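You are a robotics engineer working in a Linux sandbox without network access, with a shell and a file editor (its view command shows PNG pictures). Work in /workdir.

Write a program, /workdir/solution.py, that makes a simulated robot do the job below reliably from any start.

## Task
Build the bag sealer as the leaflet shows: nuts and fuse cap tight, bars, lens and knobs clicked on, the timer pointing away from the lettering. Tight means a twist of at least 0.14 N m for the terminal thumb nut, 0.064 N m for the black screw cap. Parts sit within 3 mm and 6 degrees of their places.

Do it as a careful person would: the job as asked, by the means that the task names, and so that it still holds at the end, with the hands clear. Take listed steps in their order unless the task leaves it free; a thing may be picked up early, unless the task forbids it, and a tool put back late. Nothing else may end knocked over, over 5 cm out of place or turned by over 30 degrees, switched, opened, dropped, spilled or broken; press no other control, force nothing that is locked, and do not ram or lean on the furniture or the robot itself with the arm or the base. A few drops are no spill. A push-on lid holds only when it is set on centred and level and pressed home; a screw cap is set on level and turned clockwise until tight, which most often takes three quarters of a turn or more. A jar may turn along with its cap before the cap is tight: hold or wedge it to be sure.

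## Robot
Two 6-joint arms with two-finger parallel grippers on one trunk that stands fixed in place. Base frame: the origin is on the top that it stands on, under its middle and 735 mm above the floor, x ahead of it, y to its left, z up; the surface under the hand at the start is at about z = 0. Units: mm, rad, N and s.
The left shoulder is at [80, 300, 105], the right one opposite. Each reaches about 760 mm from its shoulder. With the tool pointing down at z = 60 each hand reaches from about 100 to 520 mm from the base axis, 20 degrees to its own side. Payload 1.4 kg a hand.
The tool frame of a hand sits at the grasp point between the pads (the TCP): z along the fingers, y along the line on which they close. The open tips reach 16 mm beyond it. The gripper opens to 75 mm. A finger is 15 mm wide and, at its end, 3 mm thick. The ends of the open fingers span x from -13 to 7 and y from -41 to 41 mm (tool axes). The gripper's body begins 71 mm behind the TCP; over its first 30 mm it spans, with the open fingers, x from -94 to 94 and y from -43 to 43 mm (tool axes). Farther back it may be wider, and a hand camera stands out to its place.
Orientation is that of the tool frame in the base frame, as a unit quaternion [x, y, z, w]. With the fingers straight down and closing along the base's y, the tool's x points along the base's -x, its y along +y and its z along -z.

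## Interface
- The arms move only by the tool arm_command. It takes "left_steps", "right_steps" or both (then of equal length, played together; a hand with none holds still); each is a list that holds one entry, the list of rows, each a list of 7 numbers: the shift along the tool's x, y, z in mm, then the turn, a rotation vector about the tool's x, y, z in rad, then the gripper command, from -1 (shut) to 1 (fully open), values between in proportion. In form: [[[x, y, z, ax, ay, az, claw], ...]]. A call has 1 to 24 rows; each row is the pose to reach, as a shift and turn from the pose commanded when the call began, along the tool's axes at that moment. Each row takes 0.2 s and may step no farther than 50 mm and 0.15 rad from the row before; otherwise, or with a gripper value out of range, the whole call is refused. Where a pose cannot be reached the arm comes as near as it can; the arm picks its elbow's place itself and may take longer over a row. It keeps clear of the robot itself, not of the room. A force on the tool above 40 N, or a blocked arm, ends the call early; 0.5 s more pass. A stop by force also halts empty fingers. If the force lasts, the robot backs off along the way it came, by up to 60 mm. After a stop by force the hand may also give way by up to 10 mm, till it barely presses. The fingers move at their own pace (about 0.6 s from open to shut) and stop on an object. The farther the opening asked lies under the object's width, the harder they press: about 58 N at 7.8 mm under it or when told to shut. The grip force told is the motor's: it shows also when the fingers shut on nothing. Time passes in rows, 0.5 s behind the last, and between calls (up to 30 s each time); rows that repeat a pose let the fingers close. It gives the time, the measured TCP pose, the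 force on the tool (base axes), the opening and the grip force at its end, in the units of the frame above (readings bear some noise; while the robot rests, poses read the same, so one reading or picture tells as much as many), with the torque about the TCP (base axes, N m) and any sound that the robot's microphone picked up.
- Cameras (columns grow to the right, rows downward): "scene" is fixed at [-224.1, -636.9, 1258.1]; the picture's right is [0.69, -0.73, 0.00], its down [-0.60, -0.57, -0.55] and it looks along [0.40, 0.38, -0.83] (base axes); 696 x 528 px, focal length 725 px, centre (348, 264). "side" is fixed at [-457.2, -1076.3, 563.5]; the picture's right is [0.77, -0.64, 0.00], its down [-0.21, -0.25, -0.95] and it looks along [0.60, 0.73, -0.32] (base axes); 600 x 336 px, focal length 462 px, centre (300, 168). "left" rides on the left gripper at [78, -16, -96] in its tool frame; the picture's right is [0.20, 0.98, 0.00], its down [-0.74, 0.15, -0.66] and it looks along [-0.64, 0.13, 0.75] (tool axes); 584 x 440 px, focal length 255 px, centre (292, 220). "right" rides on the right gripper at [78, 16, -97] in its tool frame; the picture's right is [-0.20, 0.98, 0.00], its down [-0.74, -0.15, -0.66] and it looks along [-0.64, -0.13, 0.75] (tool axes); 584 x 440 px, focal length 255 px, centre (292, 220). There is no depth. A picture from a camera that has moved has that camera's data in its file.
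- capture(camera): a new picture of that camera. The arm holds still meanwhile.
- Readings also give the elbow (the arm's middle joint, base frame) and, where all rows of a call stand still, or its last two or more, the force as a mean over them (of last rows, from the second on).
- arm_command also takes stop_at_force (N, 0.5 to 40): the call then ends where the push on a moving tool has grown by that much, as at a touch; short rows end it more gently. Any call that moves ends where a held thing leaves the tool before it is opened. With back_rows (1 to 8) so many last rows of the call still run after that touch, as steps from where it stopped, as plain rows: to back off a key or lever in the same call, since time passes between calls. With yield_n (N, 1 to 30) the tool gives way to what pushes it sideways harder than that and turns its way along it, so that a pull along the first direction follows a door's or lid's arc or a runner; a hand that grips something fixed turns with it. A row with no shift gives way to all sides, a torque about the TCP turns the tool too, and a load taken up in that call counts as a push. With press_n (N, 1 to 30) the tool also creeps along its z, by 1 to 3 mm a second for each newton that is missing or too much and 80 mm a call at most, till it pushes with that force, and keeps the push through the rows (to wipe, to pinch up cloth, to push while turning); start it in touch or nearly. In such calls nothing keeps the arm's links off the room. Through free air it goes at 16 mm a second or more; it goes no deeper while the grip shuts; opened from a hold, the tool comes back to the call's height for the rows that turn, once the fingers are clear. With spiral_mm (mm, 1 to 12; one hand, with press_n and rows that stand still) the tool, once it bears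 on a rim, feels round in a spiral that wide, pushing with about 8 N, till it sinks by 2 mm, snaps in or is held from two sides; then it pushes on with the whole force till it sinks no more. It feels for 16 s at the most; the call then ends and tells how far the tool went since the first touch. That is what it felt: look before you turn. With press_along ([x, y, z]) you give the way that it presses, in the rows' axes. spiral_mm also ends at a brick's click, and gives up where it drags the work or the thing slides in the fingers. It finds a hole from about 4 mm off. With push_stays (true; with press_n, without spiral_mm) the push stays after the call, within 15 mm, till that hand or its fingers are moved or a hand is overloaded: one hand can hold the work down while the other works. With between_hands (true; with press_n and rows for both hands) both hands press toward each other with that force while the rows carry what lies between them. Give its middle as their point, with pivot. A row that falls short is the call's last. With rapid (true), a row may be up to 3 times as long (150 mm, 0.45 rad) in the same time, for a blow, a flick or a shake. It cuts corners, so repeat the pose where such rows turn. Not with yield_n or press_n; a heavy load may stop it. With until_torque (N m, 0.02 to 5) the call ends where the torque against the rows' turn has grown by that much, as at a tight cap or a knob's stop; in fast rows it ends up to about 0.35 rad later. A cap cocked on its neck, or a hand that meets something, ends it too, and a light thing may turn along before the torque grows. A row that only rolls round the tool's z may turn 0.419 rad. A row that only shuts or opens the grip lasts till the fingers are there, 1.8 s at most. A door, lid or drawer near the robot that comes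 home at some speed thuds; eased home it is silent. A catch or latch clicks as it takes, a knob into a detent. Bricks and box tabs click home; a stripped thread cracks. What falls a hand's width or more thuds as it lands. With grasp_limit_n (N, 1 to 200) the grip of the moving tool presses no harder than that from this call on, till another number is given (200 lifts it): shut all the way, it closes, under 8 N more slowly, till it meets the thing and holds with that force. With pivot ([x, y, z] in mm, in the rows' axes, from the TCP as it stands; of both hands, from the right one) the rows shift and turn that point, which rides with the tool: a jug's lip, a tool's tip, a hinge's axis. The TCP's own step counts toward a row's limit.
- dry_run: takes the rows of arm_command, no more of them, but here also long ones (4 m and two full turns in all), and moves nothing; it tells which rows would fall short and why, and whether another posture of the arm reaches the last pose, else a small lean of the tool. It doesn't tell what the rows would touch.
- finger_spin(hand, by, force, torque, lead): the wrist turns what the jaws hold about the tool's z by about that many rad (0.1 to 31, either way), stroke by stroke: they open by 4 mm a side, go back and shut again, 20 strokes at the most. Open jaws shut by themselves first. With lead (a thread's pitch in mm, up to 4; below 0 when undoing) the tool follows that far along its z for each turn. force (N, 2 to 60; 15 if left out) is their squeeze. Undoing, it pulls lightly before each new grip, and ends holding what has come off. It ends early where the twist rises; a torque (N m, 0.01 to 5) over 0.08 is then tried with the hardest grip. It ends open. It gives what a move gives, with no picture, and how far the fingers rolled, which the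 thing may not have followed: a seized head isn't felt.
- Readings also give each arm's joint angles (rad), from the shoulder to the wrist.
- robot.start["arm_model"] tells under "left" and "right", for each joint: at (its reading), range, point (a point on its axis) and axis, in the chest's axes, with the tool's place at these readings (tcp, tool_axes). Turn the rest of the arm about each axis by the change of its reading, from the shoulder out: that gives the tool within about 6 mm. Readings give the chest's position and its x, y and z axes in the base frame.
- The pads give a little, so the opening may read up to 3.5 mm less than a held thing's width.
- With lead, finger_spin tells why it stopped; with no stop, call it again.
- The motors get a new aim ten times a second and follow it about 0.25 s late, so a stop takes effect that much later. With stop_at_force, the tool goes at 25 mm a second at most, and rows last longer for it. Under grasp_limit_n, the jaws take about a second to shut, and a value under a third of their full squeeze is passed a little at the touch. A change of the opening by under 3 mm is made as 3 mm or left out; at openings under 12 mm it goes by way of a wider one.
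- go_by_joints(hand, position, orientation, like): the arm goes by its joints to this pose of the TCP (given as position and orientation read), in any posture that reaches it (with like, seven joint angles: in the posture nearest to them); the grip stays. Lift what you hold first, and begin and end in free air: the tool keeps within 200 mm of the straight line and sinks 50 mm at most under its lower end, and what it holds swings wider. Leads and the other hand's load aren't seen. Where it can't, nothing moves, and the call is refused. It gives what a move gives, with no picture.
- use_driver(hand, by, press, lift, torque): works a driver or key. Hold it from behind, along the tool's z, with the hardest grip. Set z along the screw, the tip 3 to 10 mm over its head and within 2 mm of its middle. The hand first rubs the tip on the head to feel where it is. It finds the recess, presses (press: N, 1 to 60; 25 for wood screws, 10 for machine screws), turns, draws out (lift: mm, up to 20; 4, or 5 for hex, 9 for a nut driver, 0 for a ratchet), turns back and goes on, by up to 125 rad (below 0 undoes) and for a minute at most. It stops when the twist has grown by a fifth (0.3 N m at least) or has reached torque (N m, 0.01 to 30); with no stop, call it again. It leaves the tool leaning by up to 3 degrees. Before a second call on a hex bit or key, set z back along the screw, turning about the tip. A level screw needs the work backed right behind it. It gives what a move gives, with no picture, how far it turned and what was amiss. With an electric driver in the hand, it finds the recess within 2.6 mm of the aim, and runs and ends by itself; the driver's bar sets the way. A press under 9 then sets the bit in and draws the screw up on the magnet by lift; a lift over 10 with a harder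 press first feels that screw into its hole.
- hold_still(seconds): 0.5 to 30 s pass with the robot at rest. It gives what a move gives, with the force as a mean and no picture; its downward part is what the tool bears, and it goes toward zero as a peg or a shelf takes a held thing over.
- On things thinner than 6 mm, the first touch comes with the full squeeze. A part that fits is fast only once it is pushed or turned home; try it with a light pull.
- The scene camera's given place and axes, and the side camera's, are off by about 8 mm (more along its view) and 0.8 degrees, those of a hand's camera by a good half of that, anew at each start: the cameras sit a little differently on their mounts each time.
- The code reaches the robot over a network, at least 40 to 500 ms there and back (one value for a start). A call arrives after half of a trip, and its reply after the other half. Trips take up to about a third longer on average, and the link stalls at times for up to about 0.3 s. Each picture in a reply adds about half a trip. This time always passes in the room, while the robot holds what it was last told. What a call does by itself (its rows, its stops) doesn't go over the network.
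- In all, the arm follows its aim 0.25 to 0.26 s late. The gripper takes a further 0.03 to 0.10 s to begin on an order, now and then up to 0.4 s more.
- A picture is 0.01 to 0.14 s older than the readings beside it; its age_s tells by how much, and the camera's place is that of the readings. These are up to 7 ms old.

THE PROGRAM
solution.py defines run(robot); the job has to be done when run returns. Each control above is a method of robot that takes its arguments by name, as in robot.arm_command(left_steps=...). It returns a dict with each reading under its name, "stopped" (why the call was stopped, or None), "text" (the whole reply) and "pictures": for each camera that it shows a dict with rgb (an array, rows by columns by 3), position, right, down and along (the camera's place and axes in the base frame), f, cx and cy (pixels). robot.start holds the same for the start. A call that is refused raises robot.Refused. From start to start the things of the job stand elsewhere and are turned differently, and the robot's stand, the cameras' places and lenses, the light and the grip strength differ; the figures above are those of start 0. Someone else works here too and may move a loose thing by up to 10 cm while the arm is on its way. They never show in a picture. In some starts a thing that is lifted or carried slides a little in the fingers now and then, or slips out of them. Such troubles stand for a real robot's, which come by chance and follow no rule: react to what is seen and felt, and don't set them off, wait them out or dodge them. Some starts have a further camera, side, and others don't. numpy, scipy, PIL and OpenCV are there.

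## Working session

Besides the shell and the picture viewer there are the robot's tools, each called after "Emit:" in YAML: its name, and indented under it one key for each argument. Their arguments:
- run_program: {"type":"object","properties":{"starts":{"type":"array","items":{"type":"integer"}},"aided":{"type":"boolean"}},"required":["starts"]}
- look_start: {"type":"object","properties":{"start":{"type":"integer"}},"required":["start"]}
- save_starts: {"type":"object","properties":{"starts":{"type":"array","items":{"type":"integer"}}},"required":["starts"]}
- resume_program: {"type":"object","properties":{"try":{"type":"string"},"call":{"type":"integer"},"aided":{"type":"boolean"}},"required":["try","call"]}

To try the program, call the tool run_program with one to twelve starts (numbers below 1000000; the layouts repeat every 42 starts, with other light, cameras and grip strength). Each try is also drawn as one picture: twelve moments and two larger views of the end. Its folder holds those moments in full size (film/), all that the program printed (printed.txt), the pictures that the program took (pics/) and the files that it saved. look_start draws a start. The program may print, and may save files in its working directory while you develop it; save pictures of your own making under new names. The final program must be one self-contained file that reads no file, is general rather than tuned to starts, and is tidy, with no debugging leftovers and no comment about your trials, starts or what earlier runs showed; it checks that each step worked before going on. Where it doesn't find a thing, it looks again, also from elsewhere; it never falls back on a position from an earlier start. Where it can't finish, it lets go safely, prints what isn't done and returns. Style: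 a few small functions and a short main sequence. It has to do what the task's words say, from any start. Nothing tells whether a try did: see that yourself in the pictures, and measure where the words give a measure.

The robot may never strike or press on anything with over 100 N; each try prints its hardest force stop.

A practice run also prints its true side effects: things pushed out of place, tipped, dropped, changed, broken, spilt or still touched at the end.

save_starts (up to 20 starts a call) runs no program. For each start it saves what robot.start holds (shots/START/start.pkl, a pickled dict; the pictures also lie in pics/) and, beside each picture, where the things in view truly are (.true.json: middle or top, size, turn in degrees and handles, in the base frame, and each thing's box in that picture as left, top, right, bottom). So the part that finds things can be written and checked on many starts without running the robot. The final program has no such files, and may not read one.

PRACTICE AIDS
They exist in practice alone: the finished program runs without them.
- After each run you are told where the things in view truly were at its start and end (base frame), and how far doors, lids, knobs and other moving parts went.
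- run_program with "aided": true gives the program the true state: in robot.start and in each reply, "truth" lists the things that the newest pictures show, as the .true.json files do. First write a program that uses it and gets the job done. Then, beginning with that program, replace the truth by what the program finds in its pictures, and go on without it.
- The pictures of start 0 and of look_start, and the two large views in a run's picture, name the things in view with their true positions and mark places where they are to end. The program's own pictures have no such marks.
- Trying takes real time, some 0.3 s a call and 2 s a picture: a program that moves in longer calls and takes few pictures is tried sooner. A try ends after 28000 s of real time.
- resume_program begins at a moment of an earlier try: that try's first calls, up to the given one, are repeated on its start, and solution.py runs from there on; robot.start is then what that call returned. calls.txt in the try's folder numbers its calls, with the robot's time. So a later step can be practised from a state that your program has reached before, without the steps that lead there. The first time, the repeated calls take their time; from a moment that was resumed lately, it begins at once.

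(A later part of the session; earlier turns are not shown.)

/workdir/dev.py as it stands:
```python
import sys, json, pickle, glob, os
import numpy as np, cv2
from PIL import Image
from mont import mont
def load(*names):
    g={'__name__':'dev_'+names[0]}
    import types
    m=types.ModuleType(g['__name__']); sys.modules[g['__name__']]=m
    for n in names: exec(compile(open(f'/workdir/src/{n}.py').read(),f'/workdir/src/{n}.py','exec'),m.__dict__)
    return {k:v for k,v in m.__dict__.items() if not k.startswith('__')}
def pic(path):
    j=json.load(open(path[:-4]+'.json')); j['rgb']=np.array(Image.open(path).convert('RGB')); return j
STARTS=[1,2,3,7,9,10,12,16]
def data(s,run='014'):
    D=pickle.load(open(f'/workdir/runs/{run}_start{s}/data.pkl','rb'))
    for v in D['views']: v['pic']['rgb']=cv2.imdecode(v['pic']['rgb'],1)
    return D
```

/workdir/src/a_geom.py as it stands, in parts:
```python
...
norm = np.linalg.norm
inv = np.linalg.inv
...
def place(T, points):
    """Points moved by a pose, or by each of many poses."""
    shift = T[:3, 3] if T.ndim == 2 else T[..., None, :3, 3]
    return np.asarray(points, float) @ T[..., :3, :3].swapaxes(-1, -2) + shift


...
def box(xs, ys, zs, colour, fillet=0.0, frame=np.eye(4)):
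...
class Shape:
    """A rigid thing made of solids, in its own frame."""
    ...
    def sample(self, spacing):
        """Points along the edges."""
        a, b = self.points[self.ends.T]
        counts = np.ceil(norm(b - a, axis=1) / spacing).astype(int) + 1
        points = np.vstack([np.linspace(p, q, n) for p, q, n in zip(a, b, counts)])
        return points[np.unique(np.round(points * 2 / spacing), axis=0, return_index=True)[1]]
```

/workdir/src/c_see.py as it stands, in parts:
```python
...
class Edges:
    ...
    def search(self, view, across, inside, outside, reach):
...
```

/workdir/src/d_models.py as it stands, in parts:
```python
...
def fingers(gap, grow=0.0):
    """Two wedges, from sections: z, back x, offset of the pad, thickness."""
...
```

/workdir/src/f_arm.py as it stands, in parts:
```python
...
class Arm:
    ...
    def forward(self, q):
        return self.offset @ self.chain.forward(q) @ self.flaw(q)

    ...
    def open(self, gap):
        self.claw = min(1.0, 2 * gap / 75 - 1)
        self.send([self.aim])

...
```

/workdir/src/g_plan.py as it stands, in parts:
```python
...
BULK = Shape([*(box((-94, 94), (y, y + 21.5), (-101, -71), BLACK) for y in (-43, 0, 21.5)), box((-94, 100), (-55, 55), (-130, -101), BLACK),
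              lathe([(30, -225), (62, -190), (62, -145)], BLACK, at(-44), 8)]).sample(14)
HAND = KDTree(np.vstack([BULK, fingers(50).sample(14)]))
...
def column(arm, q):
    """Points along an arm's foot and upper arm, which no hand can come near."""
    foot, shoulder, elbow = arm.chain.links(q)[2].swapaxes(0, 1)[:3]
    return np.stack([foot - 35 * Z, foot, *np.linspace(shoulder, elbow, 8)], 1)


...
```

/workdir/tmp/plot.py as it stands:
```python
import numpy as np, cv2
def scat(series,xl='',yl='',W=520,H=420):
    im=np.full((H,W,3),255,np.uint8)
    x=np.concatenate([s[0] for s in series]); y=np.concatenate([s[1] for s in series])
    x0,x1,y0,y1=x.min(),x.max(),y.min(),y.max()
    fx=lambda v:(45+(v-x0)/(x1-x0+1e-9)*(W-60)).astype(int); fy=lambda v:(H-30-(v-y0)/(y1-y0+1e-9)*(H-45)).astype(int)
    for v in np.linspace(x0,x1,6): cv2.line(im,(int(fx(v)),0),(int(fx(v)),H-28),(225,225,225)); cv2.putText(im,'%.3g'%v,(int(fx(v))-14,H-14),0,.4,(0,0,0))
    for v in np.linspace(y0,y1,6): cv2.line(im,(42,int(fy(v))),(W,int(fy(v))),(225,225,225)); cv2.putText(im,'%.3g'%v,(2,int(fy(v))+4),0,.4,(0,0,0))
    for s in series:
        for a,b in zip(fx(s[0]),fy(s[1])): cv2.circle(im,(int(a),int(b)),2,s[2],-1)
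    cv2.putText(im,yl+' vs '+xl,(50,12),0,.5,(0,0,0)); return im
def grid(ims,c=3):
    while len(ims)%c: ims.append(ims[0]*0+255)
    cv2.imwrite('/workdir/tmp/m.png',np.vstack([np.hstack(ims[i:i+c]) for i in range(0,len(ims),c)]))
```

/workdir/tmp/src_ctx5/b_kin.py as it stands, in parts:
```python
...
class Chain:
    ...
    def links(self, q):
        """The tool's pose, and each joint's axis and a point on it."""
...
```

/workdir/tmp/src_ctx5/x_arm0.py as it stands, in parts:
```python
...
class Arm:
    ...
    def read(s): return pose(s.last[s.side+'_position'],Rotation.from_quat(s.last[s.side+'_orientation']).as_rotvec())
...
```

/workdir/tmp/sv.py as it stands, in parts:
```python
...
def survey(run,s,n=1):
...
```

Emit:
run_program:
  starts: [5,14]
  aided: true

```text
start 5: the program ran to its end; ended at 203 s after 553 calls; force stops 0; side effects: none; picture: runs/026_start5/film.png
truly, at the start (base frame, mm): sealer body middle [325.0, 133.0, 53.0], turned -91.0 degrees; white insulator bar middle [363.0, 461.0, 14.0], turned -84.0 degrees; heating strip middle [416.0, 467.0, 17.0], turned -84.0 degrees; brown non-stick cover middle [468.0, 472.0, 16.0], turned -84.0 degrees; return spring middle [142.0, 347.0, 21.0], turned 77.0 degrees; sealer arm middle [463.0, 124.0, 31.0], turned -86.0 degrees; red hinge pin middle [333.0, -289.0, 15.0], turned 107.0 degrees; fuse middle [276.0, -127.0, 22.0], turned -93.0 degrees; terminal thumb nut middle [278.0, 496.0, 13.0], turned 95.0 degrees; terminal thumb nut middle [469.0, 388.0, 13.0], turned 29.0 degrees; clamp bar middle [394.0, -163.0, 21.0], turned -93.0 degrees; clamp bar middle [442.0, -165.0, 21.0], turned -93.0 degrees; black push knob middle [425.0, -276.0, 23.0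], turned 129.0 degrees; black screw cap middle [253.0, -265.0, 18.0], turned 176.0 degrees; orange lamp lens middle [303.0, -214.0, 14.0], turned -96.0 degrees; white timer knob middle [252.0, -193.0, 15.0], turned -92.0 degrees
truly, at the end (base frame, mm): sealer body middle [325.0, 133.0, 53.0], turned -91.0 degrees; white insulator bar middle [363.0, 461.0, 14.0], turned -84.0 degrees; heating strip middle [416.0, 467.0, 17.0], turned -84.0 degrees; brown non-stick cover middle [468.0, 472.0, 16.0], turned -84.0 degrees; return spring middle [142.0, 347.0, 21.0], turned 77.0 degrees; sealer arm middle [463.0, 124.0, 31.0], turned -86.0 degrees; red hinge pin middle [333.0, -289.0, 15.0], turned 107.0 degrees; terminal thumb nut middle [278.0, 496.0, 13.0], turned 95.0 degrees; terminal thumb nut middle [469.0, 388.0, 13.0], turned 29.0 degrees; clamp bar middle [394.0, -163.0, 21.0], turned -93.0 degrees; clamp bar middle [442.0, -165.0, 21.0], turned -93.0 degrees; black push knob middle [425.0, -276.0, 23.0], turned 129.0 degrees; black screw cap middle [253.0, -265.0, 18.0], turned 176.0 degrees; orange lamp lens middle [303.0, -214.0, 14.0], turned -96.0 degrees; white timer knob middle [252.0, -193.0, 15.0], turned -92.0 degrees; sealer parts tray middle [384.0, 463.0, 9.0], turned -84.0 degrees

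start 14: the program ran to its end; ended at 123 s after 553 calls; force stops 0; side effects: none; picture: runs/026_start14/film.png
truly, at the start (base frame, mm): sealer body middle [271.0, 64.0, 53.0], turned -81.0 degrees; white insulator bar middle [343.0, 385.0, 14.0], turned -90.0 degrees; heating strip middle [397.0, 385.0, 17.0], turned -90.0 degrees; brown non-stick cover middle [449.0, 385.0, 16.0], turned -90.0 degrees; return spring middle [149.0, 305.0, 21.0], turned 154.0 degrees; sealer arm middle [462.0, 68.0, 31.0], turned -81.0 degrees; red hinge pin middle [282.0, -369.0, 9.0], turned 88.0 degrees; terminal thumb nut middle [275.0, 416.0, 13.0], turned -67.0 degrees; terminal thumb nut middle [338.0, 499.0, 9.0], turned 20.0 degrees; clamp bar middle [405.0, -220.0, 21.0], turned -90.0 degrees; clamp bar middle [453.0, -220.0, 21.0], turned -90.0 degrees; black push knob middle [440.0, -315.0, 23.0], turned -90.0 degrees; black screw cap middle [292.0, -294.0, 18.0], turned 175.0 degrees; orange lamp lens middle [347.0, -179.0, 14.0], turned 48.0 degrees; white timer knob middle [358.0, -260.0, 15.0], turned 125.0 degrees; sealer fittings tray middle [365.0, -255.0, 9.0], turned -90.0 degrees
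truly, at the end (base frame, mm): sealer body middle [271.0, 64.0, 53.0], turned -81.0 degrees; white insulator bar middle [343.0, 385.0, 14.0], turned -90.0 degrees; heating strip middle [397.0, 385.0, 17.0], turned -90.0 degrees; brown non-stick cover middle [449.0, 385.0, 16.0], turned -90.0 degrees; return spring middle [149.0, 305.0, 21.0], turned 154.0 degrees; sealer arm middle [462.0, 68.0, 31.0], turned -81.0 degrees; red hinge pin middle [282.0, -369.0, 9.0], turned 88.0 degrees; terminal thumb nut middle [275.0, 416.0, 13.0], turned -67.0 degrees; terminal thumb nut middle [338.0, 499.0, 9.0], turned 20.0 degrees; clamp bar middle [405.0, -220.0, 21.0], turned -90.0 degrees; clamp bar middle [453.0, -220.0, 21.0], turned -90.0 degrees; black push knob middle [440.0, -315.0, 23.0], turned -90.0 degrees; black screw cap middle [292.0, -294.0, 18.0], turned 175.0 degrees; orange lamp lens middle [347.0, -179.0, 14.0], turned 48.0 degrees; white timer knob middle [358.0, -260.0, 15.0], turned 125.0 degrees; sealer fittings tray middle [365.0, -255.0, 9.0], turned -90.0 degrees
```

```bash
cd /workdir && cut -c1-520 runs/026_start5/log.txt | head -24; python3 - <<'E'
import pickle,re,collections
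D=sum((pickle.load(open(f'/workdir/runs/026_start{s}/dry.pkl','rb')) for s in (5,14)),[])
print(collections.Counter(re.sub(r'[\d.]+','#',re.sub(r'rows? [\d, and]+','R',t))[:150] for *_,t in D).most_common(12))
E
```

```text
own [-0.8  0.1  2.5  1.2  1.2  0.8] 48.69562170570995 left hand would fall short: row 10 (row 10: the arm would meet the robot's body; short by 20.0 mm and 0.0 rad; no clear posture reaches the last pose from here; it does with the tool turned by [-0.052, 0.192, -0.175] rad about the base axes)
own [-0.4 -0.1  2.4  1.3  1.6  0.8] 54.088150842362076 every row is in reach
own [-1.3 -0.6  2.5  1.3  1.2 -2. ] 44.32681888324072 left hand would fall short: row 9, 10 (row 9: the arm would meet the robot's body; short by 8.0 mm and 0.0 rad; no clear posture reaches the last pose from here)
own [ 2.1  0.3  2.5  1.2  2.1 -0.4] 20.918905716877443 left hand would fall short: row 5, 6, 7, 8, 9, 10 (row 5: the arm would meet the robot's body; short by 14.0 mm and 0.122 rad; no clear posture reaches the last pose from here)
own [-1.3 -0.8  2.7  1.3  1.5  1.4] 19.706905478893184 left hand would fall short: row 8, 9, 10 (row 8: the arm would meet the robot's body; short by 19.0 mm and 0.0 rad; no clear posture reaches the last pose from here)
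own [ 0.1  0.2  2.3  1.2  1.6 -0.1] 34.60609680959227 every row is in reach
aside [1.4 1.  0.9 0.5 1.7 0.7] 39.201604793903094 right hand would fall short: row 10 (row 10: the arm would meet the robot's body; short by 20.0 mm and 0.035 rad; no clear posture reaches the last pose from here; it does with the tool turned by [0.367, 0.209, 0.314] rad about the base axes)
aside [1.3 1.  0.7 1.4 1.5 1.7] 36.02881320421003 every row is in reach
aside [ 1.3  0.9  1.   0.6  1.1 -0.6] 50.867163731144814 right hand would fall short: row 10 (row 10: the arm would meet the other arm; short by 12.0 mm and 0.017 rad; no clear posture reaches the last pose from here; it does with the tool turned by [0.105, 0.209, 0.122] rad about the base axes)
aside [ 1.3  1.1  0.8  0.6  0.8 -0.7] 62.09107270718637 right hand would fall short: row 10 (row 10: the arm would meet the other arm; short by 11.0 mm and 0.017 rad; no clear posture reaches the last pose from here; it does with the tool turned by [0.209, 0.175, 0.0] rad about the base axes)
aside [1.6 0.6 1.5 0.5 2.2 0.3] 63.413873813307866 right hand would fall short: row 9, 10 (row 9: the arm would meet the robot's body; short by 22.0 mm and 0.035 rad; no clear posture reaches the last pose from here)
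aside [ 1.4  0.7  1.5 -0.   1.3 -0.2] 55.30945616616316 right hand would fall short: row 10 (row 10: the arm would meet the other arm; short by 22.0 mm and 0.035 rad; no clear posture reaches the last pose from here)
[("left hand would fall short: R(R: the arm would meet the robot's body; short by # mm and # rad; no clear posture reaches the last pose from here)", 230), ('every row is in reach', 187), ("left hand would fall short: R(R: the arm would meet the robot's body; short by # mm and # rad; no clear posture reaches the last pose from here; it do", 166), ('right hand would fall short: R(R: the arm would meet the other arm; short by # mm and # rad; no clear posture reaches the last pose from here; it does', 112), ("right hand would fall short: R(R: the arm would meet the robot's body; short by # mm and # rad; no clear posture reaches the last pose from here)", 97), ('right hand would fall short: R(R: the arm would meet the other arm; short by # mm and # rad; no clear posture reaches the last pose from here)', 92), ('left hand would fall short: R(R: joint # at its end (# is at the shoulder); short by # mm and # rad; another posture of the arm reaches the last pose)', 87), ('left hand would fall short: R(R: joint # at its end (# is at the shoulder); short by # mm and # rad; no clear posture reaches the last pose from here)', 46), ("right hand would fall short: R(R: the arm would meet the robot's body; short by # mm and # rad; no clear posture reaches the last pose from here; it d", 28), ('right hand would fall short: R(R: joint # at its end (# is at the shoulder); short by # mm and # rad; no clear posture reaches the last pose from here', 25), ('left hand would fall short: R(R: joint # at its end (# is at the shoulder); short by # mm and # rad; no clear posture reaches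 the last pose from here;', 24), ("right hand would fall short: R(R: the arm can't take that pose from this posture; short by # mm and # rad; no clear posture reaches the last pose from", 5)]
```

```bash
cd /workdir && cat > tmp/t2.py <<'E'
from sv import *
import re,collections
from scipy.optimize import minimize
c=survey('025',5,2); L,R=c.arms
D=sum((pickle.load(open(f'/workdir/runs/026_start{s}/dry.pkl','rb')) for s in (5,14)),[])
rows=[]
for tag,q,Lq,d,t in D:
    m=re.search(r'short: row ([\d, ]+)',t); last=bool(m and '10' in m.group(1))
    if 'joint' in t and 'meet' not in t or "can't take" in t:
        if len(rows)<60: print(tag,q,t[:150])
        continue
    arm=L if tag=='own' else R; T=arm.chain.forward(q); rows.append((tag,T,q if tag=='own' else Lq,last,'body' in t,d,q))
pickle.dump(rows,open('/workdir/tmp/dry.pkl','wb'))
for tag in ('own','aside'):
    d=np.array([r[5] for r in rows if r[0]==tag]); bad=np.array([r[3] for r in rows if r[0]==tag])
    print(tag,[(k,int((~bad[(d>=k)&(d<k+5)]).sum()),int(((d>=k)&(d<k+5)).sum())) for k in range(20,70,5)])
E
cd tmp; python3 t2.py | tail -12
```

```text
own [-0.1  0.6  2.1  1.5  1.5  0. ] left hand would fall short: row 4, 5, 6, 7, 8, 9 (row 4: joint 4 at its end (1 is at the shoulder); short by 23.0 mm and 0.157 rad; another posture of
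own [-0.4  0.4  2.2  1.4  1.6 -0. ] left hand would fall short: row 5, 6 (row 5: joint 4 at its end (1 is at the shoulder); short by 4.0 mm and 0.052 rad; another posture of the arm reac
own [ 0.6  0.2  2.3  1.3  1.8 -0.6] left hand would fall short: row 6 (row 6: joint 4 at its end (1 is at the shoulder); short by 4.0 mm and 0.052 rad; another posture of the arm reaches
own [-0.7  0.4  2.3  1.3  1.5  0. ] left hand would fall short: row 6, 10 (row 6: joint 4 at its end (1 is at the shoulder); short by 5.0 mm and 0.052 rad; no clear posture reaches the l
own [-1.   0.6  2.2  1.4  1.6 -0. ] left hand would fall short: row 4, 5, 6, 7, 8, 9, 10 (row 4: joint 4 at its end (1 is at the shoulder); short by 8.0 mm and 0.052 rad; no clear postur
own [ 1.2  0.3  2.2  1.4  1.7 -0.1] left hand would fall short: row 5, 6, 9, 10 (row 5: joint 4 at its end (1 is at the shoulder); short by 19.0 mm and 0.122 rad; no clear posture reache
own [-0.7  0.5  2.1  1.4  1.4  0.1] left hand would fall short: row 5, 6, 7 (row 5: joint 4 at its end (1 is at the shoulder); short by 19.0 mm and 0.157 rad; another posture of the arm 
own [-1.5  0.3  2.3  1.3  1.4  0.7] left hand would fall short: row 6, 10 (row 6: joint 4 at its end (1 is at the shoulder); short by 5.0 mm and 0.052 rad; no clear posture reaches the l
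own [0.4 0.4 2.3 1.4 1.5 0.1] left hand would fall short: row 6, 10 (row 6: joint 4 at its end (1 is at the shoulder); short by 19.0 mm and 0.105 rad; no clear posture reaches the 
own [-0.7  0.3  2.3  1.4  1.7 -0.2] left hand would fall short: row 6, 10 (row 6: joint 4 at its end (1 is at the shoulder); short by 19.0 mm and 0.122 rad; no clear posture reaches the 
own [(20, 16, 77), (25, 10, 73), (30, 19, 51), (35, 18, 57), (40, 8, 50), (45, 11, 44), (50, 15, 59), (55, 13, 35), (60, 19, 35), (65, 15, 28)]
aside [(20, 0, 25), (25, 0, 21), (30, 3, 30), (35, 3, 31), (40, 1, 26), (45, 2, 18), (50, 3, 47), (55, 4, 45), (60, 12, 61), (65, 12, 54)]
```

```bash
cd /workdir && cat > tmp/t2.py <<'E'
from sv import *
import re,collections
from plot import *
c=survey('025',5,2); L,R=c.arms
D=sum((pickle.load(open(f'/workdir/runs/026_start{s}/dry.pkl','rb')) for s in (5,14)),[])
rows=[]
for tag,q,Lq,d,t in D:
    m=re.search(r'short: row ([\d, ]+)',t); last=bool(m and '10' in m.group(1))
    arm=L if tag=='own' else R; T=arm.chain.forward(q)
    rows.append(dict(tag=tag,T=T,Lq=q if tag=='own' else Lq,bad='no clear' in t,last=last,body='body' in t,other='other arm' in t,d=d,q=q,low=place(T,BULK)[:,2].min(),text=t))
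pickle.dump(rows,open('/workdir/tmp/dry.pkl','wb'))
print(collections.Counter((r['tag'],r['bad'],r['last'],r['body'],r['other'],r['low']>10) for r in rows))
for tag in ('own','aside'):
    S=[r for r in rows if r['tag']==tag and r['low']>10]
    d=np.array([r['d'] for r in S]); bad=np.array([r['bad'] for r in S])
    print(tag,[(k,int((~bad[(d>=k)&(d<k+5)]).sum()),int(((d>=k)&(d<k+5)).sum())) for k in range(20,70,5)])
    for r in sorted(S,key=lambda r:r['d']):
        if r['bad'] and r['d']>62 or not r['bad'] and r['d']<25: 
            col=column(L,r['Lq'][None])[0]; dd,i=HAND.query(place(inv(r['T']),col)); k=dd.argmin()
            print('  ',r['bad'],r['body'],'%.0f'%r['d'],r['q'],r['T'][:3,3].round(),'z',r['T'][:3,2],'x',r['T'][:3,0],'col',k,HAND.data[i[k]].round())
E
cd tmp; python3 t2.py | awk 'NR<3 || NR%2==0 || /^aside/' | cut -c1-700 | head -60
```

```text
Counter({('own', True, True, True, False, np.True_): 358, ('own', False, False, False, False, np.True_): 142, ('aside', True, True, False, True, np.True_): 111, ('aside', True, True, False, True, np.False_): 93, ('own', False, False, False, False, np.False_): 92, ('aside', True, True, True, False, np.True_): 77, ('aside', True, True, True, False, np.False_): 48, ('own', True, True, False, False, np.True_): 41, ('own', True, True, True, False, np.False_): 38, ('aside', False, False, False, False, np.True_): 35, ('own', True, True, False, False, np.False_): 26, ('aside', True, True, False, False, np.True_): 24, ('aside', False, False, False, False, np.False_): 6, ('aside', True, True, False, F
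own [(20, 15, 78), (25, 8, 77), (30, 17, 52), (35, 16, 55), (40, 8, 49), (45, 15, 46), (50, 12, 56), (55, 16, 37), (60, 19, 35), (65, 12, 22)]
   False False 19 [-0.2 -0.5  2.6  1.   1.6  0.6] [171. 300.  22.] z [ 0.  0. -1.] x [-0.7 -0.7 -0. ] col 2 [  58.   55. -101.]
   False False 19 [0.2 0.3 2.3 1.3 1.4 0.2] [131. 255.  45.] z [-0.7 -0.  -0.7] x [-0.7 -0.1  0.7] col 4 [ 94.  43. -71.]
   False False 20 [ 0.6  0.3  2.3  1.3  1.8 -0.2] [149. 292.  45.] z [-0.5  0.5 -0.7] x [-0.5  0.5  0.7] col 4 [ 94. -43. -71.]
   False False 21 [ 0.8  0.2  2.4  1.2  1.7 -0.4] [142. 275.  24.] z [-0.3  0.5 -0.8] x [-0.2  0.8  0.6] col 4 [ 100.  -55. -101.]
   False False 21 [-0.6  0.3  2.3  1.3  1.3  0.2] [150. 297.  41.] z [-0.4 -0.6 -0.6] x [-0.4 -0.5  0.8] col 4 [ 100.   55. -101.]
   False False 22 [ 0.2  0.2  2.4  1.2  1.7 -0.4] [145. 319.  23.] z [-0.6  0.2 -0.8] x [-0.6  0.5  0.6] col 4 [ 100.  -55. -101.]
   False False 23 [ 0.2  0.2  2.4  1.3  1.9 -0.4] [146. 351.  39.] z [-0.5  0.4 -0.7] x [-0.6  0.4  0.7] col 4 [ 100.  -55. -101.]
   False False 23 [-0.4  0.1  2.3  1.3  1.7  0.2] [137. 347.  44.] z [-0.5 -0.1 -0.8] x [-0.7 -0.5  0.5] col 3 [ 94.  22. -71.]
   False False 25 [0.1 0.2 2.3 1.3 1.7 0.4] [141. 289.  36.] z [-0.6  0.2 -0.8] x [-0.8 -0.3  0.6] col 4 [ 94.  43. -81.]
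   True True 62 [ 1.2 -0.   2.4  1.2  1.6 -0.9] [134. 227.  31.] z [-0.1  0.5 -0.9] x [0.5 0.8 0.3] col 2 [  6. -50. -53.]
   True True 63 [-1.1  0.   2.4  1.2  1.4  0.8] [146. 361.  31.] z [-0.1 -0.5 -0.9] x [ 0.4 -0.8  0.4] col 2 [  6.  50. -53.]
   True True 63 [ 1.6  0.   2.3  1.3  1.7 -0.7] [105. 200.  45.] z [ 0.2  0.5 -0.9] x [0.7 0.6 0.5] col 4 [  72.  -55. -101.]
   True True 64 [ 1.3 -0.3  2.5  1.2  2.   1.7] [127. 197.  34.] z [ 0.4  0.4 -0.9] x [-0.9 -0.2 -0.5] col 2 [  6.  50. -53.]
   True True 65 [ 1.1  0.1  2.4  1.3  1.7 -0.8] [156. 253.  44.] z [-0.1  0.6 -0.8] x [0.4 0.8 0.5] col 2 [  6. -45. -42.]
   True True 65 [ 1.3  0.1  2.3  1.3  1.6 -0.7] [129. 205.  40.] z [-0.1  0.5 -0.9] x [0.4 0.8 0.4] col 4 [  86.  -55. -101.]
   True True 66 [-0.9 -0.2  2.5  1.1  1.8  1.2] [126. 398.  23.] z [-0.4 -0.  -0.9] x [ 0.5 -0.9 -0.2] col 2 [  6.  50. -53.]
   True True 67 [ 1.3 -0.3  2.4  1.3  2.   1.7] [123. 192.  43.] z [ 0.4  0.4 -0.9] x [-0.9 -0.2 -0.4] col 2 [  6.  50. -53.]
   True True 68 [ 1.4  0.2  2.3  1.3  1.7 -0.7] [122. 205.  46.] z [ 0.   0.6 -0.8] x [0.5 0.7 0.5] col 4 [  72.  -55. -101.]
   True False 68 [-1.5  0.3  2.3  1.3  1.4  0.7] [128. 394.  43.] z [ 0.1 -0.7 -0.7] x [ 0.5 -0.6  0.6] col 5 [ 100.   55. -101.]
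aside [(20, 0, 12), (25, 0, 14), (30, 3, 17), (35, 3, 24), (40, 1, 18), (45, 2, 12), (50, 3, 31), (55, 3, 26), (60, 11, 45), (65, 9, 42)]
   True False 62 [ 1.3  0.9  1.1  0.5  1.4 -0.2] [177. 286.  30.] z [-0.   0.7 -0.7] x [ 0.  -0.7 -0.7] col 4 [ -94.   55. -101.]
   True False 63 [ 1.6  1.   0.8  1.3  1.8 -1.5] [112. 191.  23.] z [ 0.3  0.  -1. ] x [1.  0.  0.3] col 1 [-35. -47. -57.]
   True False 63 [ 1.4  0.9  1.   1.1  0.9 -1.5] [ 98. 215.  40.] z [-0.5  0.3 -0.8] x [ 0.8 -0.2 -0.6] col 1 [-34. -33. -17.]
   True False 63 [ 1.4  0.8  1.2  0.4  1.4 -0.2] [169. 267.  27.] z [-0.   0.7 -0.8] x [ 0.  -0.8 -0.7] col 3 [-94.  43. -71.]
   True False 64 [1.4 0.7 1.4 0.2 1.6 0.1] [163. 265.  41.] z [ 0.2  0.7 -0.7] x [-0.2 -0.7 -0.7] col 4 [ -94.   55. -101.]
   True True 64 [ 1.5  0.5  1.8 -0.   1.8  0.1] [106. 222.  45.] z [ 0.2  0.8 -0.6] x [-0.2 -0.6 -0.8] col 0 [-10.  28.  10.]
   True False 64 [ 1.8  1.1  0.8  1.4  2.3 -1.3] [106. 190.  45.] z [ 0.7  0.  -0.7] x [0.7 0.  0.7] col 1 [-19. -48. -53.]
   True True 64 [1.4 0.9 1.  0.7 1.7 0.2] [166. 244.  23.] z [ 0.2  0.5 -0.9] x [-0.3 -0.8 -0.5] col 3 [ -94.   55. -101.]
   True True 65 [ 1.3  0.9  1.   0.8  1.  -0.5] [129. 250.  42.] z [-0.4  0.5 -0.8] x [ 0.3 -0.7 -0.6] col 1 [-18.  25.   1.]
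   True True 65 [ 1.3  0.9  1.   0.8  1.2 -0.3] [140. 241.  32.] z [-0.3  0.5 -0.8] x [ 0.  -0.8 -0.5] col 3 [-94.  43. -71.]
   True False 65 [ 1.3  0.8  1.2  0.3  1.2 -0.2] [164. 296.  46.] z [-0.2  0.8 -0.6] x [ 0.  -0.6 -0.8] col 3 [-68.  44. -53.]
   True False 65 [ 1.3  0.9  1.   0.7  1.4 -0.3] [174. 255.  26.] z [-0.1  0.5 -0.8] x [ 0.1 -0.8 -0.5] col 3 [-94.  43. -71.]
   True True 66 [1.5 0.6 1.4 0.4 2.1 0.6] [140. 226.  41.] z [ 0.5  0.5 -0.7] x [-0.5 -0.5 -0.7] col 4 [ -94.   55. -101.]
   True True 66 [ 1.4  0.6  1.6  0.3  1.3 -0.3] [100. 230.  27.] z [-0.2  0.7 -0.7] x [ 0.2 -0.7 -0.7] col 0 [-10.  28.  10.]
   True True 66 [ 1.4  0.8  1.2  0.7  1.3 -0.5] [131. 230.  28.] z [-0.2  0.5 -0.8] x [ 0.3 -0.8 -0.5] col 3 [-94.  22. -71.]
   True True 66 [ 1.5  0.5  1.6  0.2  1.4 -0.2] [ 95. 225.  40.] z [-0.1  0.7 -0.7] x [ 0.1 -0.7 -0.7] col 0 [-10.  28.  10.]
   True True 66 [ 1.4  0.7  1.3  0.7  1.4 -0. ] [100. 205.  48.] z [-0.1  0.5 -0.9] x [-0.1 -0.9 -0.5] col 3 [-94.  43. -71.]
   True True 66 [ 1.4  0.7  1.3  0.6  1.1 -0.8] [113. 237.  31.] z [-0.4  0.5 -0.8] x [ 0.5 -0.5 -0.7] col 3 [-94. -32. -71.]
   True True 66 [1.4 0.5 1.6 0.2 1.4 0.2] [105. 220.  40.] z [-0.1  0.7 -0.7] x [-0.3 -0.7 -0.6] col 1 [-10.  28.  10.]
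   True True 67 [1.5 0.9 0.9 1.  1.9 0.8] [137. 214.  26.] z [ 0.3  0.2 -0.9] x [-0.7 -0.5 -0.4] col 4 [ -44.   65. -145.]
   True True 67 [1.4 1.  0.8 1.1 1.5 0.5] [119. 221.  30.] z [-0.   0.3 -1. ] x [-0.6 -0.8 -0.2] col 1 [-42.  35. -26.]
   True False 67 [1.4 1.1 0.5 1.2 1.7 0.7] [155. 246.  46.] z [ 0.2  0.3 -0.9] x [-0.7 -0.6 -0.4] col 2 [  6.  50. -53.]
   True True 67 [1.4 1.1 0.6 1.2 1.7 0.3] [155. 221.  23.] z [ 0.1  0.3 -1. ] x [-0.5 -0.8 -0.3] col 3 [ -80.   55. -101.]
   True True 67 [1.4 0.7 1.4 0.4 1.7 0.2] [145. 227.  24.] z [ 0.2  0.5 -0.8] x [-0.3 -0.7 -0.6] col 3 [-94.  43. -71.]
   True True 67 [ 1.4  0.8  1.2  0.7  1.  -0.8] [109. 226.  27.] z [-0.4  0.5 -0.8] x [ 0.5 -0.6 -0.6] col 3 [-94. -32. -71.]
   True True 68 [1.4 1.  0.6 1.4 1.8 1.1] [125. 200.  27.] z [ 0.2  0.1 -1. ] x [-0.9 -0.3 -0.2] col 1 [  6.  50. -53.]
   True False 68 [ 1.6  0.9  0.9  1.3  1.8 -1.8] [131. 204.  46.] z [ 0.2  0.1 -1. ] x [0.9 0.2 0.3] col 1 [-31. -47. -53.]
```

```bash
cd /workdir && cat > tmp/t3.py <<'E'
from sv import *
from scipy.optimize import differential_evolution
rows=pickle.load(open('/workdir/tmp/dry.pkl','rb'))
c=survey('025',5,2); L,R=c.arms
S=[r for r in rows if (not r['bad'] and not r['last']) or r['body']]
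bad=np.array([r['bad'] for r in S]); T=np.array([r['T'] for r in S]); side=np.array([1 if r['tag']=='own' else -1 for r in S])
F=fingers(37.5).sample(12); rail=Shape([box((-1,1),(-1,1),(0,1),0)]).sample(.14)
print(len(S),bad.sum())
def dist(p):
    bx,by,hb,rr,hx,hy,z0,z1,cr,mr,fm=p
    def d(P):
        W=abs(place(T,P)-[60,300,0]); v=np.stack([W[...,0]-bx,W[...,1]-by,W[...,2]-hb],-1)
        h=norm(np.maximum(v[...,:2],0),axis=-1)-rr
        return (np.hypot(np.maximum(h,0),np.maximum(v[...,2],0))+np.minimum(np.maximum(h,v[...,2]),0)).min(1)
    cam=np.stack([78+0*side,-16*side,-96+0*side],1)[:,None]
    return np.min([d(F)-fm,d(rail*[hx,hy,z1-z0]+[0,0,z0])-10,d(cam)-cr,d(np.array([[-44,0,z] for z in (-120,-150,-180)]))-mr],0)
loss=lambda p:np.logaddexp(0,np.where(bad,1,-1)*dist(p)/2).mean()
r=differential_evolution(loss,[(0,50),(0,90),(30,160),(0,70),(50,120),(10,70),(-90,-40),(-140,-80),(0,70),(10,80),(0,40)],maxiter=60,popsize=8,seed=1,tol=1e-3,polish=False)
print(r.x,r.fun); d=dist(r.x); print('wrong',((d<0)!=bad).sum())
for k in np.flatnonzero((d<0)!=bad)[:25]: print(S[k]['tag'],bad[k],'%.0f'%d[k],S[k]['q'],T[k,:3,3].round())
E
cd tmp; time python3 t3.py
```

```text
796 521
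[  49.7   74.6  115.     0.   117.1   58.5  -74.1 -119.2    0.    63.7    3.1] 0.48140923587140605
wrong 118
own True 11 [ 0.2 -0.2  2.4  1.3  1.5 -0.9] [150. 300.  47.]
own False -10 [-1.1  0.4  2.4  1.2  1.   0.4] [180. 321.  29.]
own True 4 [-1.3  0.5  2.3  1.3  1.3  0.6] [155. 365.  23.]
own True 4 [-0.3  0.1  2.5  1.2  1.3  0.8] [147. 249.  30.]
own False -8 [-0.4 -0.1  2.5  1.1  1.4  0.4] [162. 289.  32.]
own True 3 [ 0.5  0.1  2.3  1.3  1.7 -0.2] [141. 284.  47.]
own False -10 [ 0.1 -0.8  2.6  1.   1.8  0.8] [181. 297.  45.]
own False -10 [ 0.1 -0.4  2.6  1.   1.6  0.8] [173. 250.  23.]
own False -1 [ 0.3  0.5  2.3  1.3  1.8 -0.2] [137. 332.  30.]
own False -3 [0.2 0.5 2.3 1.3 1.3 0.2] [123. 224.  24.]
own False -10 [ 0.7 -0.2  2.5  1.   1.5  0.5] [123. 202.  24.]
own True 4 [-0.2  0.5  2.4  1.2  1.1  0.6] [142. 221.  29.]
own False -3 [0.6 0.3 2.3 1.3 1.3 0.2] [112. 202.  48.]
own True 2 [ 0.2 -0.3  2.5  1.2  1.9 -0.9] [167. 362.  49.]
own False -1 [ 0.1 -0.1  2.5  1.1  1.9 -0.6] [161. 364.  34.]
own False -3 [0.6 0.5 2.2 1.3 1.6 0.1] [127. 242.  24.]
own False -3 [-0.4  0.3  2.3  1.3  1.9 -0.3] [122. 384.  38.]
own False -0 [ 1.1  0.5  2.3  1.3  1.9 -0.5] [164. 267.  35.]
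own False -5 [ 0.8 -0.3  2.4  1.3  2.   1.6] [157. 227.  44.]
own False -7 [-1.   0.1  2.4  1.3  1.4  0.8] [155. 336.  38.]
own False -0 [-0.3 -0.3  2.4  1.3  1.2 -1.7] [172. 318.  37.]
own False -2 [ 0.7 -0.1  2.3  1.2  1.8  0.3] [161. 231.  39.]
own False -7 [-0.4  0.6  2.3  1.3  1.2 -0.1] [153. 276.  23.]
own False -3 [ 0.2 -0.3  2.5  1.1  1.8 -0.8] [177. 335.  36.]
own False -10 [-0.6 -0.3  2.5  1.   1.5  0.6] [176. 339.  25.]
real	1m37.534s
user	1m37.601s
sys	0m0.116s
```

```bash
cd /workdir && cat > tmp/t3.py <<'E'
from sv import *
from scipy.optimize import minimize
rows=pickle.load(open('/workdir/tmp/dry.pkl','rb'))
c=survey('025',5,2); L,R=c.arms
S=[r for r in rows if (not r['bad'] and not r['last']) or r['body'] or r['other']]
bad=np.array([r['bad'] for r in S]); T=np.array([r['T'] for r in S]); side=np.array([1 if r['tag']=='own' else -1 for r in S])
_,AX,PT=L.chain.links(np.array([r['Lq'] for r in S]))
# look at where the base's axis lies in the tool frame for good poses
from plot import *
base=np.array([[60,300,z] for z in range(0,71,5)]+[]); P=place(inv(T),base)
arm=np.stack(np.linspace(PT[:,1],PT[:,2],30),1); U=place(inv(T),arm)
im=np.full((3*330,4*400,3),255,np.uint8)
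def put(pts,row,col,a,b,color):
    for p in pts:
        u,v=int(p[a]+200+400*col),int(p[b]+(230 if b==2 else 165)+330*row)
        if 400*col<=u<400*col+400 and 330*row<=v<330*row+330: cv2.circle(im,(u,v),1,color,-1)
for row,(Q,sel) in enumerate([(P,side!=0),(U,side==1),(U,side==-1)]):
    G=(Q[~bad&sel]*np.stack([1+0*side,side,1+0*side],1)[~bad&sel][:,None]).reshape(-1,3)
    put(G[abs(G[:,1])<30],row,0,0,2,(0,120,0)); put(fingers(37).sample(8),row,0,0,2,(255,0,0))
    put(G[abs(G[:,0]+30)<30],row,1,1,2,(0,120,0)); put(fingers(37).sample(8),row,1,1,2,(255,0,0))
    put(G[abs(G[:,2]+100)<25],row,2,0,1,(0,120,0)); put(BULK[abs(BULK[:,2]+85)<16],row,2,0,1,(255,0,0))
    put(G[abs(G[:,2]+30)<25],row,3,0,1,(0,120,0)); put(fingers(37).sample(8),row,3,0,1,(255,0,0))
Image.fromarray(im).save('/workdir/tmp/m.png')
E
cd tmp; time python3 t3.py
```

```text
real	0m1.789s
user	0m1.766s
sys	0m0.196s
```

View /workdir/tmp/m.png

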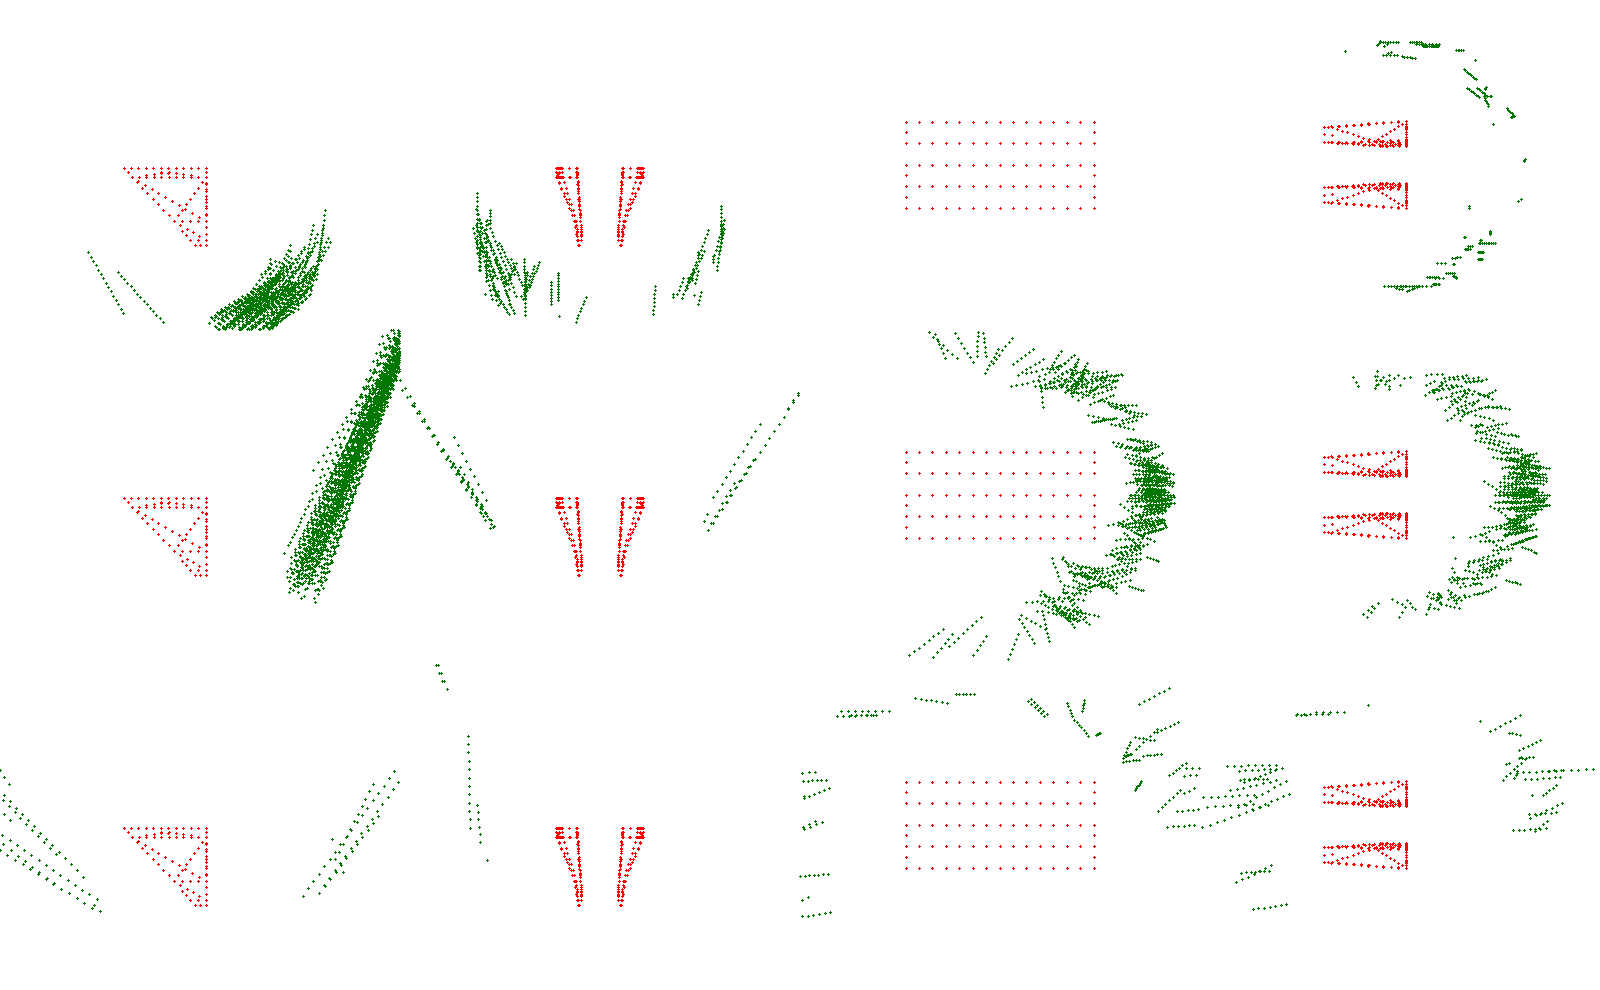

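```bash
cd /workdir && cat > tmp/t4.py <<'E'
exec(open('t3.py').read().split('# look')[0])
from scipy.spatial import KDTree
Ti=inv(T); mir=np.stack([1+0*side,side,1+0*side],1)[:,None]
groups={'tips':fingers(37.5).sample(5),'body':Shape([box((-94,6),(-43,43),(-101,-71),0),box((-94,6),(-21,21),(-101,-71),0)]).sample(8),'cam':np.array([[78,-16,-96]]),'motor':np.array([[-44,0,z] for z in range(-200,-100,10)])}
obs={'foot%d'%h:np.broadcast_to(np.array([[60,300,z] for z in np.linspace(0,h,8)]),(len(T),8,3)) for h in (10,40,70,100)}
obs['upper']=np.stack(np.linspace(PT[:,1],PT[:,2],30),1)
F={(g,o):KDTree(P).query(place(Ti,O)*mir)[0].min(1) for g,P in groups.items() for o,O in obs.items()}
for tag,sel in (('own',side==1),('other',side==-1)):
    lim={k:v[sel&~bad].min() for k,v in F.items()}; left=sel&bad
    print(tag,sel.sum(),left.sum(),{k[0]+'-'+k[1]:'%.0f'%v for k,v in lim.items()})
    for _ in range(4):
        k=max(F,key=lambda k:(F[k][left]<lim[k]).sum()); left=left&(F[k]>=lim[k]); print('   ',k,'%.0f'%lim[k],'left',left.sum())
    k=('tips','foot70'); print([(a,int((~bad&sel&(F[k]>=a)&(F[k]<a+4)).sum()),int((sel&(F[k]>=a)&(F[k]<a+4)).sum())) for a in range(60,110,4)])
    for i in np.flatnonzero(left)[:14]: print('      ',S[i]['q'],T[i,:3,3].round(),['%.0f'%F[k][i] for k in F if k[1] in('foot70','upper')],S[i]['text'][27:105])
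E
cd tmp; time python3 t4.py
```

```text
own 630 396 {'tips-foot10': '55', 'tips-foot40': '53', 'tips-foot70': '53', 'tips-foot100': '53', 'tips-upper': '47', 'body-foot10': '106', 'body-foot40': '92', 'body-foot70': '81', 'body-foot100': '70', 'body-upper': '50', 'cam-foot10': '124', 'cam-foot40': '106', 'cam-foot70': '95', 'cam-foot100': '88', 'cam-upper': '51', 'motor-foot10': '165', 'motor-foot40': '155', 'motor-foot70': '149', 'motor-foot100': '138', 'motor-upper': '118'}
    ('body', 'foot70') 81 left 188
    ('tips', 'upper') 47 left 173
    ('motor', 'foot70') 149 left 159
    ('cam', 'upper') 51 left 151
[(60, 8, 47), (64, 11, 50), (68, 13, 49), (72, 24, 59), (76, 26, 54), (80, 26, 47), (84, 36, 59), (88, 21, 31), (92, 23, 30), (96, 19, 22), (100, 11, 12), (104, 4, 4), (108, 1, 1)]
       [-1.3 -0.1  2.4  1.1  1.5  0.7] [130. 401.  31.] ['98', '81', '112', '86', '162', '133', '187', '161']  row 10 (row 10: the arm would meet the robot's body; short by 15.0 mm and 0.0
       [ 0.2 -0.2  2.4  1.3  1.5 -0.9] [150. 300.  47.] ['64', '49', '95', '59', '129', '95', '167', '135']  row 10 (row 10: the arm would meet the robot's body; short by 15.0 mm and 0.0
       [ 0.4 -0.2  2.4  1.3  1.6  1. ] [128. 233.  46.] ['69', '52', '96', '61', '160', '133', '166', '134']  row 10 (row 10: the arm would meet the robot's body; short by 16.0 mm and 0.0
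       [ 1.  -0.1  2.4  1.3  1.7 -0.8] [147. 254.  49.] ['72', '59', '103', '69', '146', '100', '173', '143']  row 10 (row 10: the arm would meet the robot's body; short by 6.0 mm and 0.0 
       [ 0.8 -0.2  2.5  1.3  1.3 -1.7] [137. 225.  24.] ['83', '67', '98', '70', '169', '153', '158', '127']  row 10 (row 10: the arm would meet the robot's body; short by 10.0 mm and 0.0
       [-1.3  0.5  2.3  1.3  1.3  0.6] [155. 365.  23.] ['90', '92', '119', '98', '185', '138', '187', '172']  row 10 (row 10: the arm would meet the robot's body; short by 10.0 mm and 0.0
       [-1.5 -0.   2.5  1.1  1.4  0.6] [113. 383.  25.] ['73', '65', '92', '69', '137', '105', '168', '144']  row 8, 9, 10 (row 8: the arm would meet the robot's body; short by 8.0 mm and
       [-0.3  0.1  2.5  1.2  1.3  0.8] [147. 249.  30.] ['74', '60', '87', '63', '165', '132', '154', '133']  row 10 (row 10: the arm would meet the robot's body; short by 8.0 mm and 0.0 
       [ 1.   0.4  2.4  1.3  1.8 -0.6] [148. 284.  32.] ['65', '62', '93', '70', '146', '92', '159', '144']  row 10 (row 10: the arm would meet the robot's body; short by 27.0 mm and 0.0
       [ 1.5 -0.   2.5  1.2  1.8 -1.1] [145. 227.  25.] ['83', '69', '91', '70', '164', '135', '150', '127']  row 9, 10 (row 9: the arm would meet the robot's body; short by 17.0 mm and 0
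       [-0.9  0.3  2.3  1.3  1.5  0.1] [127. 356.  34.] ['67', '89', '130', '108', '136', '66', '194', '172']  row 10 (row 10: the arm would meet the robot's body; short by 24.0 mm and 0.0
       [ 1.5  0.3  2.3  1.3  1.8 -0.2] [111. 221.  33.] ['68', '82', '113', '93', '128', '58', '186', '166']  row 6, 8, 9, 10 (row 6: the arm would meet the robot's body; short by 14.0 mm
       [ 1.3 -0.1  2.5  1.2  1.9 -0.6] [153. 242.  44.] ['75', '56', '86', '58', '135', '89', '156', '129']  row 10 (row 10: the arm would meet the robot's body; short by 29.0 mm and 0.0
       [-1.9 -0.1  2.5  1.2  1.3  1.2] [106. 415.  41.] ['94', '74', '103', '77', '201', '174', '161', '133']  row 9, 10 (row 9: the arm would meet the robot's body; short by 5.0 mm and 0.
other 370 329 {'tips-foot10': '57', 'tips-foot40': '56', 'tips-foot70': '56', 'tips-foot100': '55', 'tips-upper': '63', 'body-foot10': '115', 'body-foot40': '93', 'body-foot70': '77', 'body-foot100': '60', 'body-upper': '57', 'cam-foot10': '120', 'cam-foot40': '99', 'cam-foot70': '77', 'cam-foot100': '61', 'cam-upper': '63', 'motor-foot10': '180', 'motor-foot40': '160', 'motor-foot70': '142', 'motor-foot100': '127', 'motor-upper': '122'}
    ('motor', 'foot40') 160 left 107
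    ('body', 'upper') 57 left 88
    ('motor', 'upper') 122 left 82
    ('tips', 'upper') 63 left 77
[(60, 3, 46), (64, 4, 49), (68, 6, 47), (72, 4, 27), (76, 3, 18), (80, 6, 15), (84, 3, 6), (88, 2, 3), (92, 2, 2), (96, 2, 2), (100, 2, 2), (104, 1, 1), (108, 1, 1)]
       [1.4 1.  0.9 0.5 1.7 0.7] [181. 310.  33.] ['72', '66', '73', '64', '73', '98', '144', '125'] : row 10 (row 10: the arm would meet the robot's body; short by 20.0 mm and 0.
       [ 1.3  1.1  0.8  0.6  0.8 -0.7] [151. 317.  22.] ['67', '65', '91', '65', '180', '206', '148', '137'] : row 10 (row 10: the arm would meet the other arm; short by 11.0 mm and 0.017
       [ 1.3  0.9  0.9  0.9  1.1 -0.8] [150. 250.  27.] ['74', '76', '89', '67', '214', '226', '147', '133'] : row 10 (row 10: the arm would meet the robot's body; short by 4.0 mm and 0.0
       [ 1.3  1.   1.   0.5  1.1 -0.3] [163. 301.  35.] ['79', '72', '98', '70', '170', '188', '156', '139'] : row 10 (row 10: the arm would meet the other arm; short by 6.0 mm and 0.017 
       [ 1.4  0.8  1.1  0.8  1.6 -0. ] [141. 218.  50.] ['79', '69', '98', '57', '200', '214', '156', '133'] : row 10 (row 10: the arm would meet the robot's body; short by 9.0 mm and 0.0
       [ 1.5  0.5  1.8 -0.1  1.8  0.2] [137. 239.  30.] ['71', '78', '89', '75', '172', '208', '146', '148'] : row 10 (row 10: the arm would meet the robot's body; short by 35.0 mm and 0.
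       [ 1.4  0.7  1.4  0.5  1.6 -0. ] [133. 223.  32.] ['70', '70', '87', '60', '197', '216', '146', '136'] : row 10 (row 10: the arm would meet the robot's body; short by 24.0 mm and 0.
       [1.2 1.  1.  1.  0.9 2. ] [115. 241.  39.] ['66', '104', '125', '128', '124', '90', '187', '192'] : row 10 (row 10: the arm would meet the robot's body; short by 31.0 mm and 0.
       [ 1.3  0.6  1.7 -0.1  1.2 -0.3] [147. 259.  44.] ['71', '81', '108', '86', '193', '218', '161', '154'] : row 10 (row 10: the arm would meet the robot's body; short by 6.0 mm and 0.0
       [ 1.3  0.8  1.3  0.6  0.7 -0.9] [107. 233.  26.] ['63', '86', '111', '89', '206', '232', '156', '155'] : row 10 (row 10: the arm would meet the robot's body; short by 38.0 mm and 0.
       [ 1.3  1.1  0.7  0.6  0.8 -0.3] [148. 316.  38.] ['64', '67', '101', '75', '164', '184', '159', '143'] : row 10 (row 10: the arm would meet the other arm; short by 9.0 mm and 0.017 
       [1.4 0.7 1.4 0.2 1.6 0.1] [163. 265.  41.] ['78', '70', '87', '63', '162', '184', '146', '131'] : row 10 (row 10: the arm would meet the other arm; short by 9.0 mm and 0.017 
       [ 1.4  0.8  1.2  0.4  1.4 -0.2] [169. 267.  27.] ['80', '71', '90', '63', '182', '202', '148', '136'] : row 10 (row 10: the arm would meet the other arm; short by 11.0 mm and 0.017
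       [ 1.3  1.1  0.7  0.7  0.8 -0.7] [154. 318.  27.] ['70', '64', '93', '62', '182', '204', '149', '136'] : row 10 (row 10: the arm would meet the other arm; short by 11.0 mm and 0.017
real	0m1.697s
user	0m1.746s
sys	0m0.144s
```

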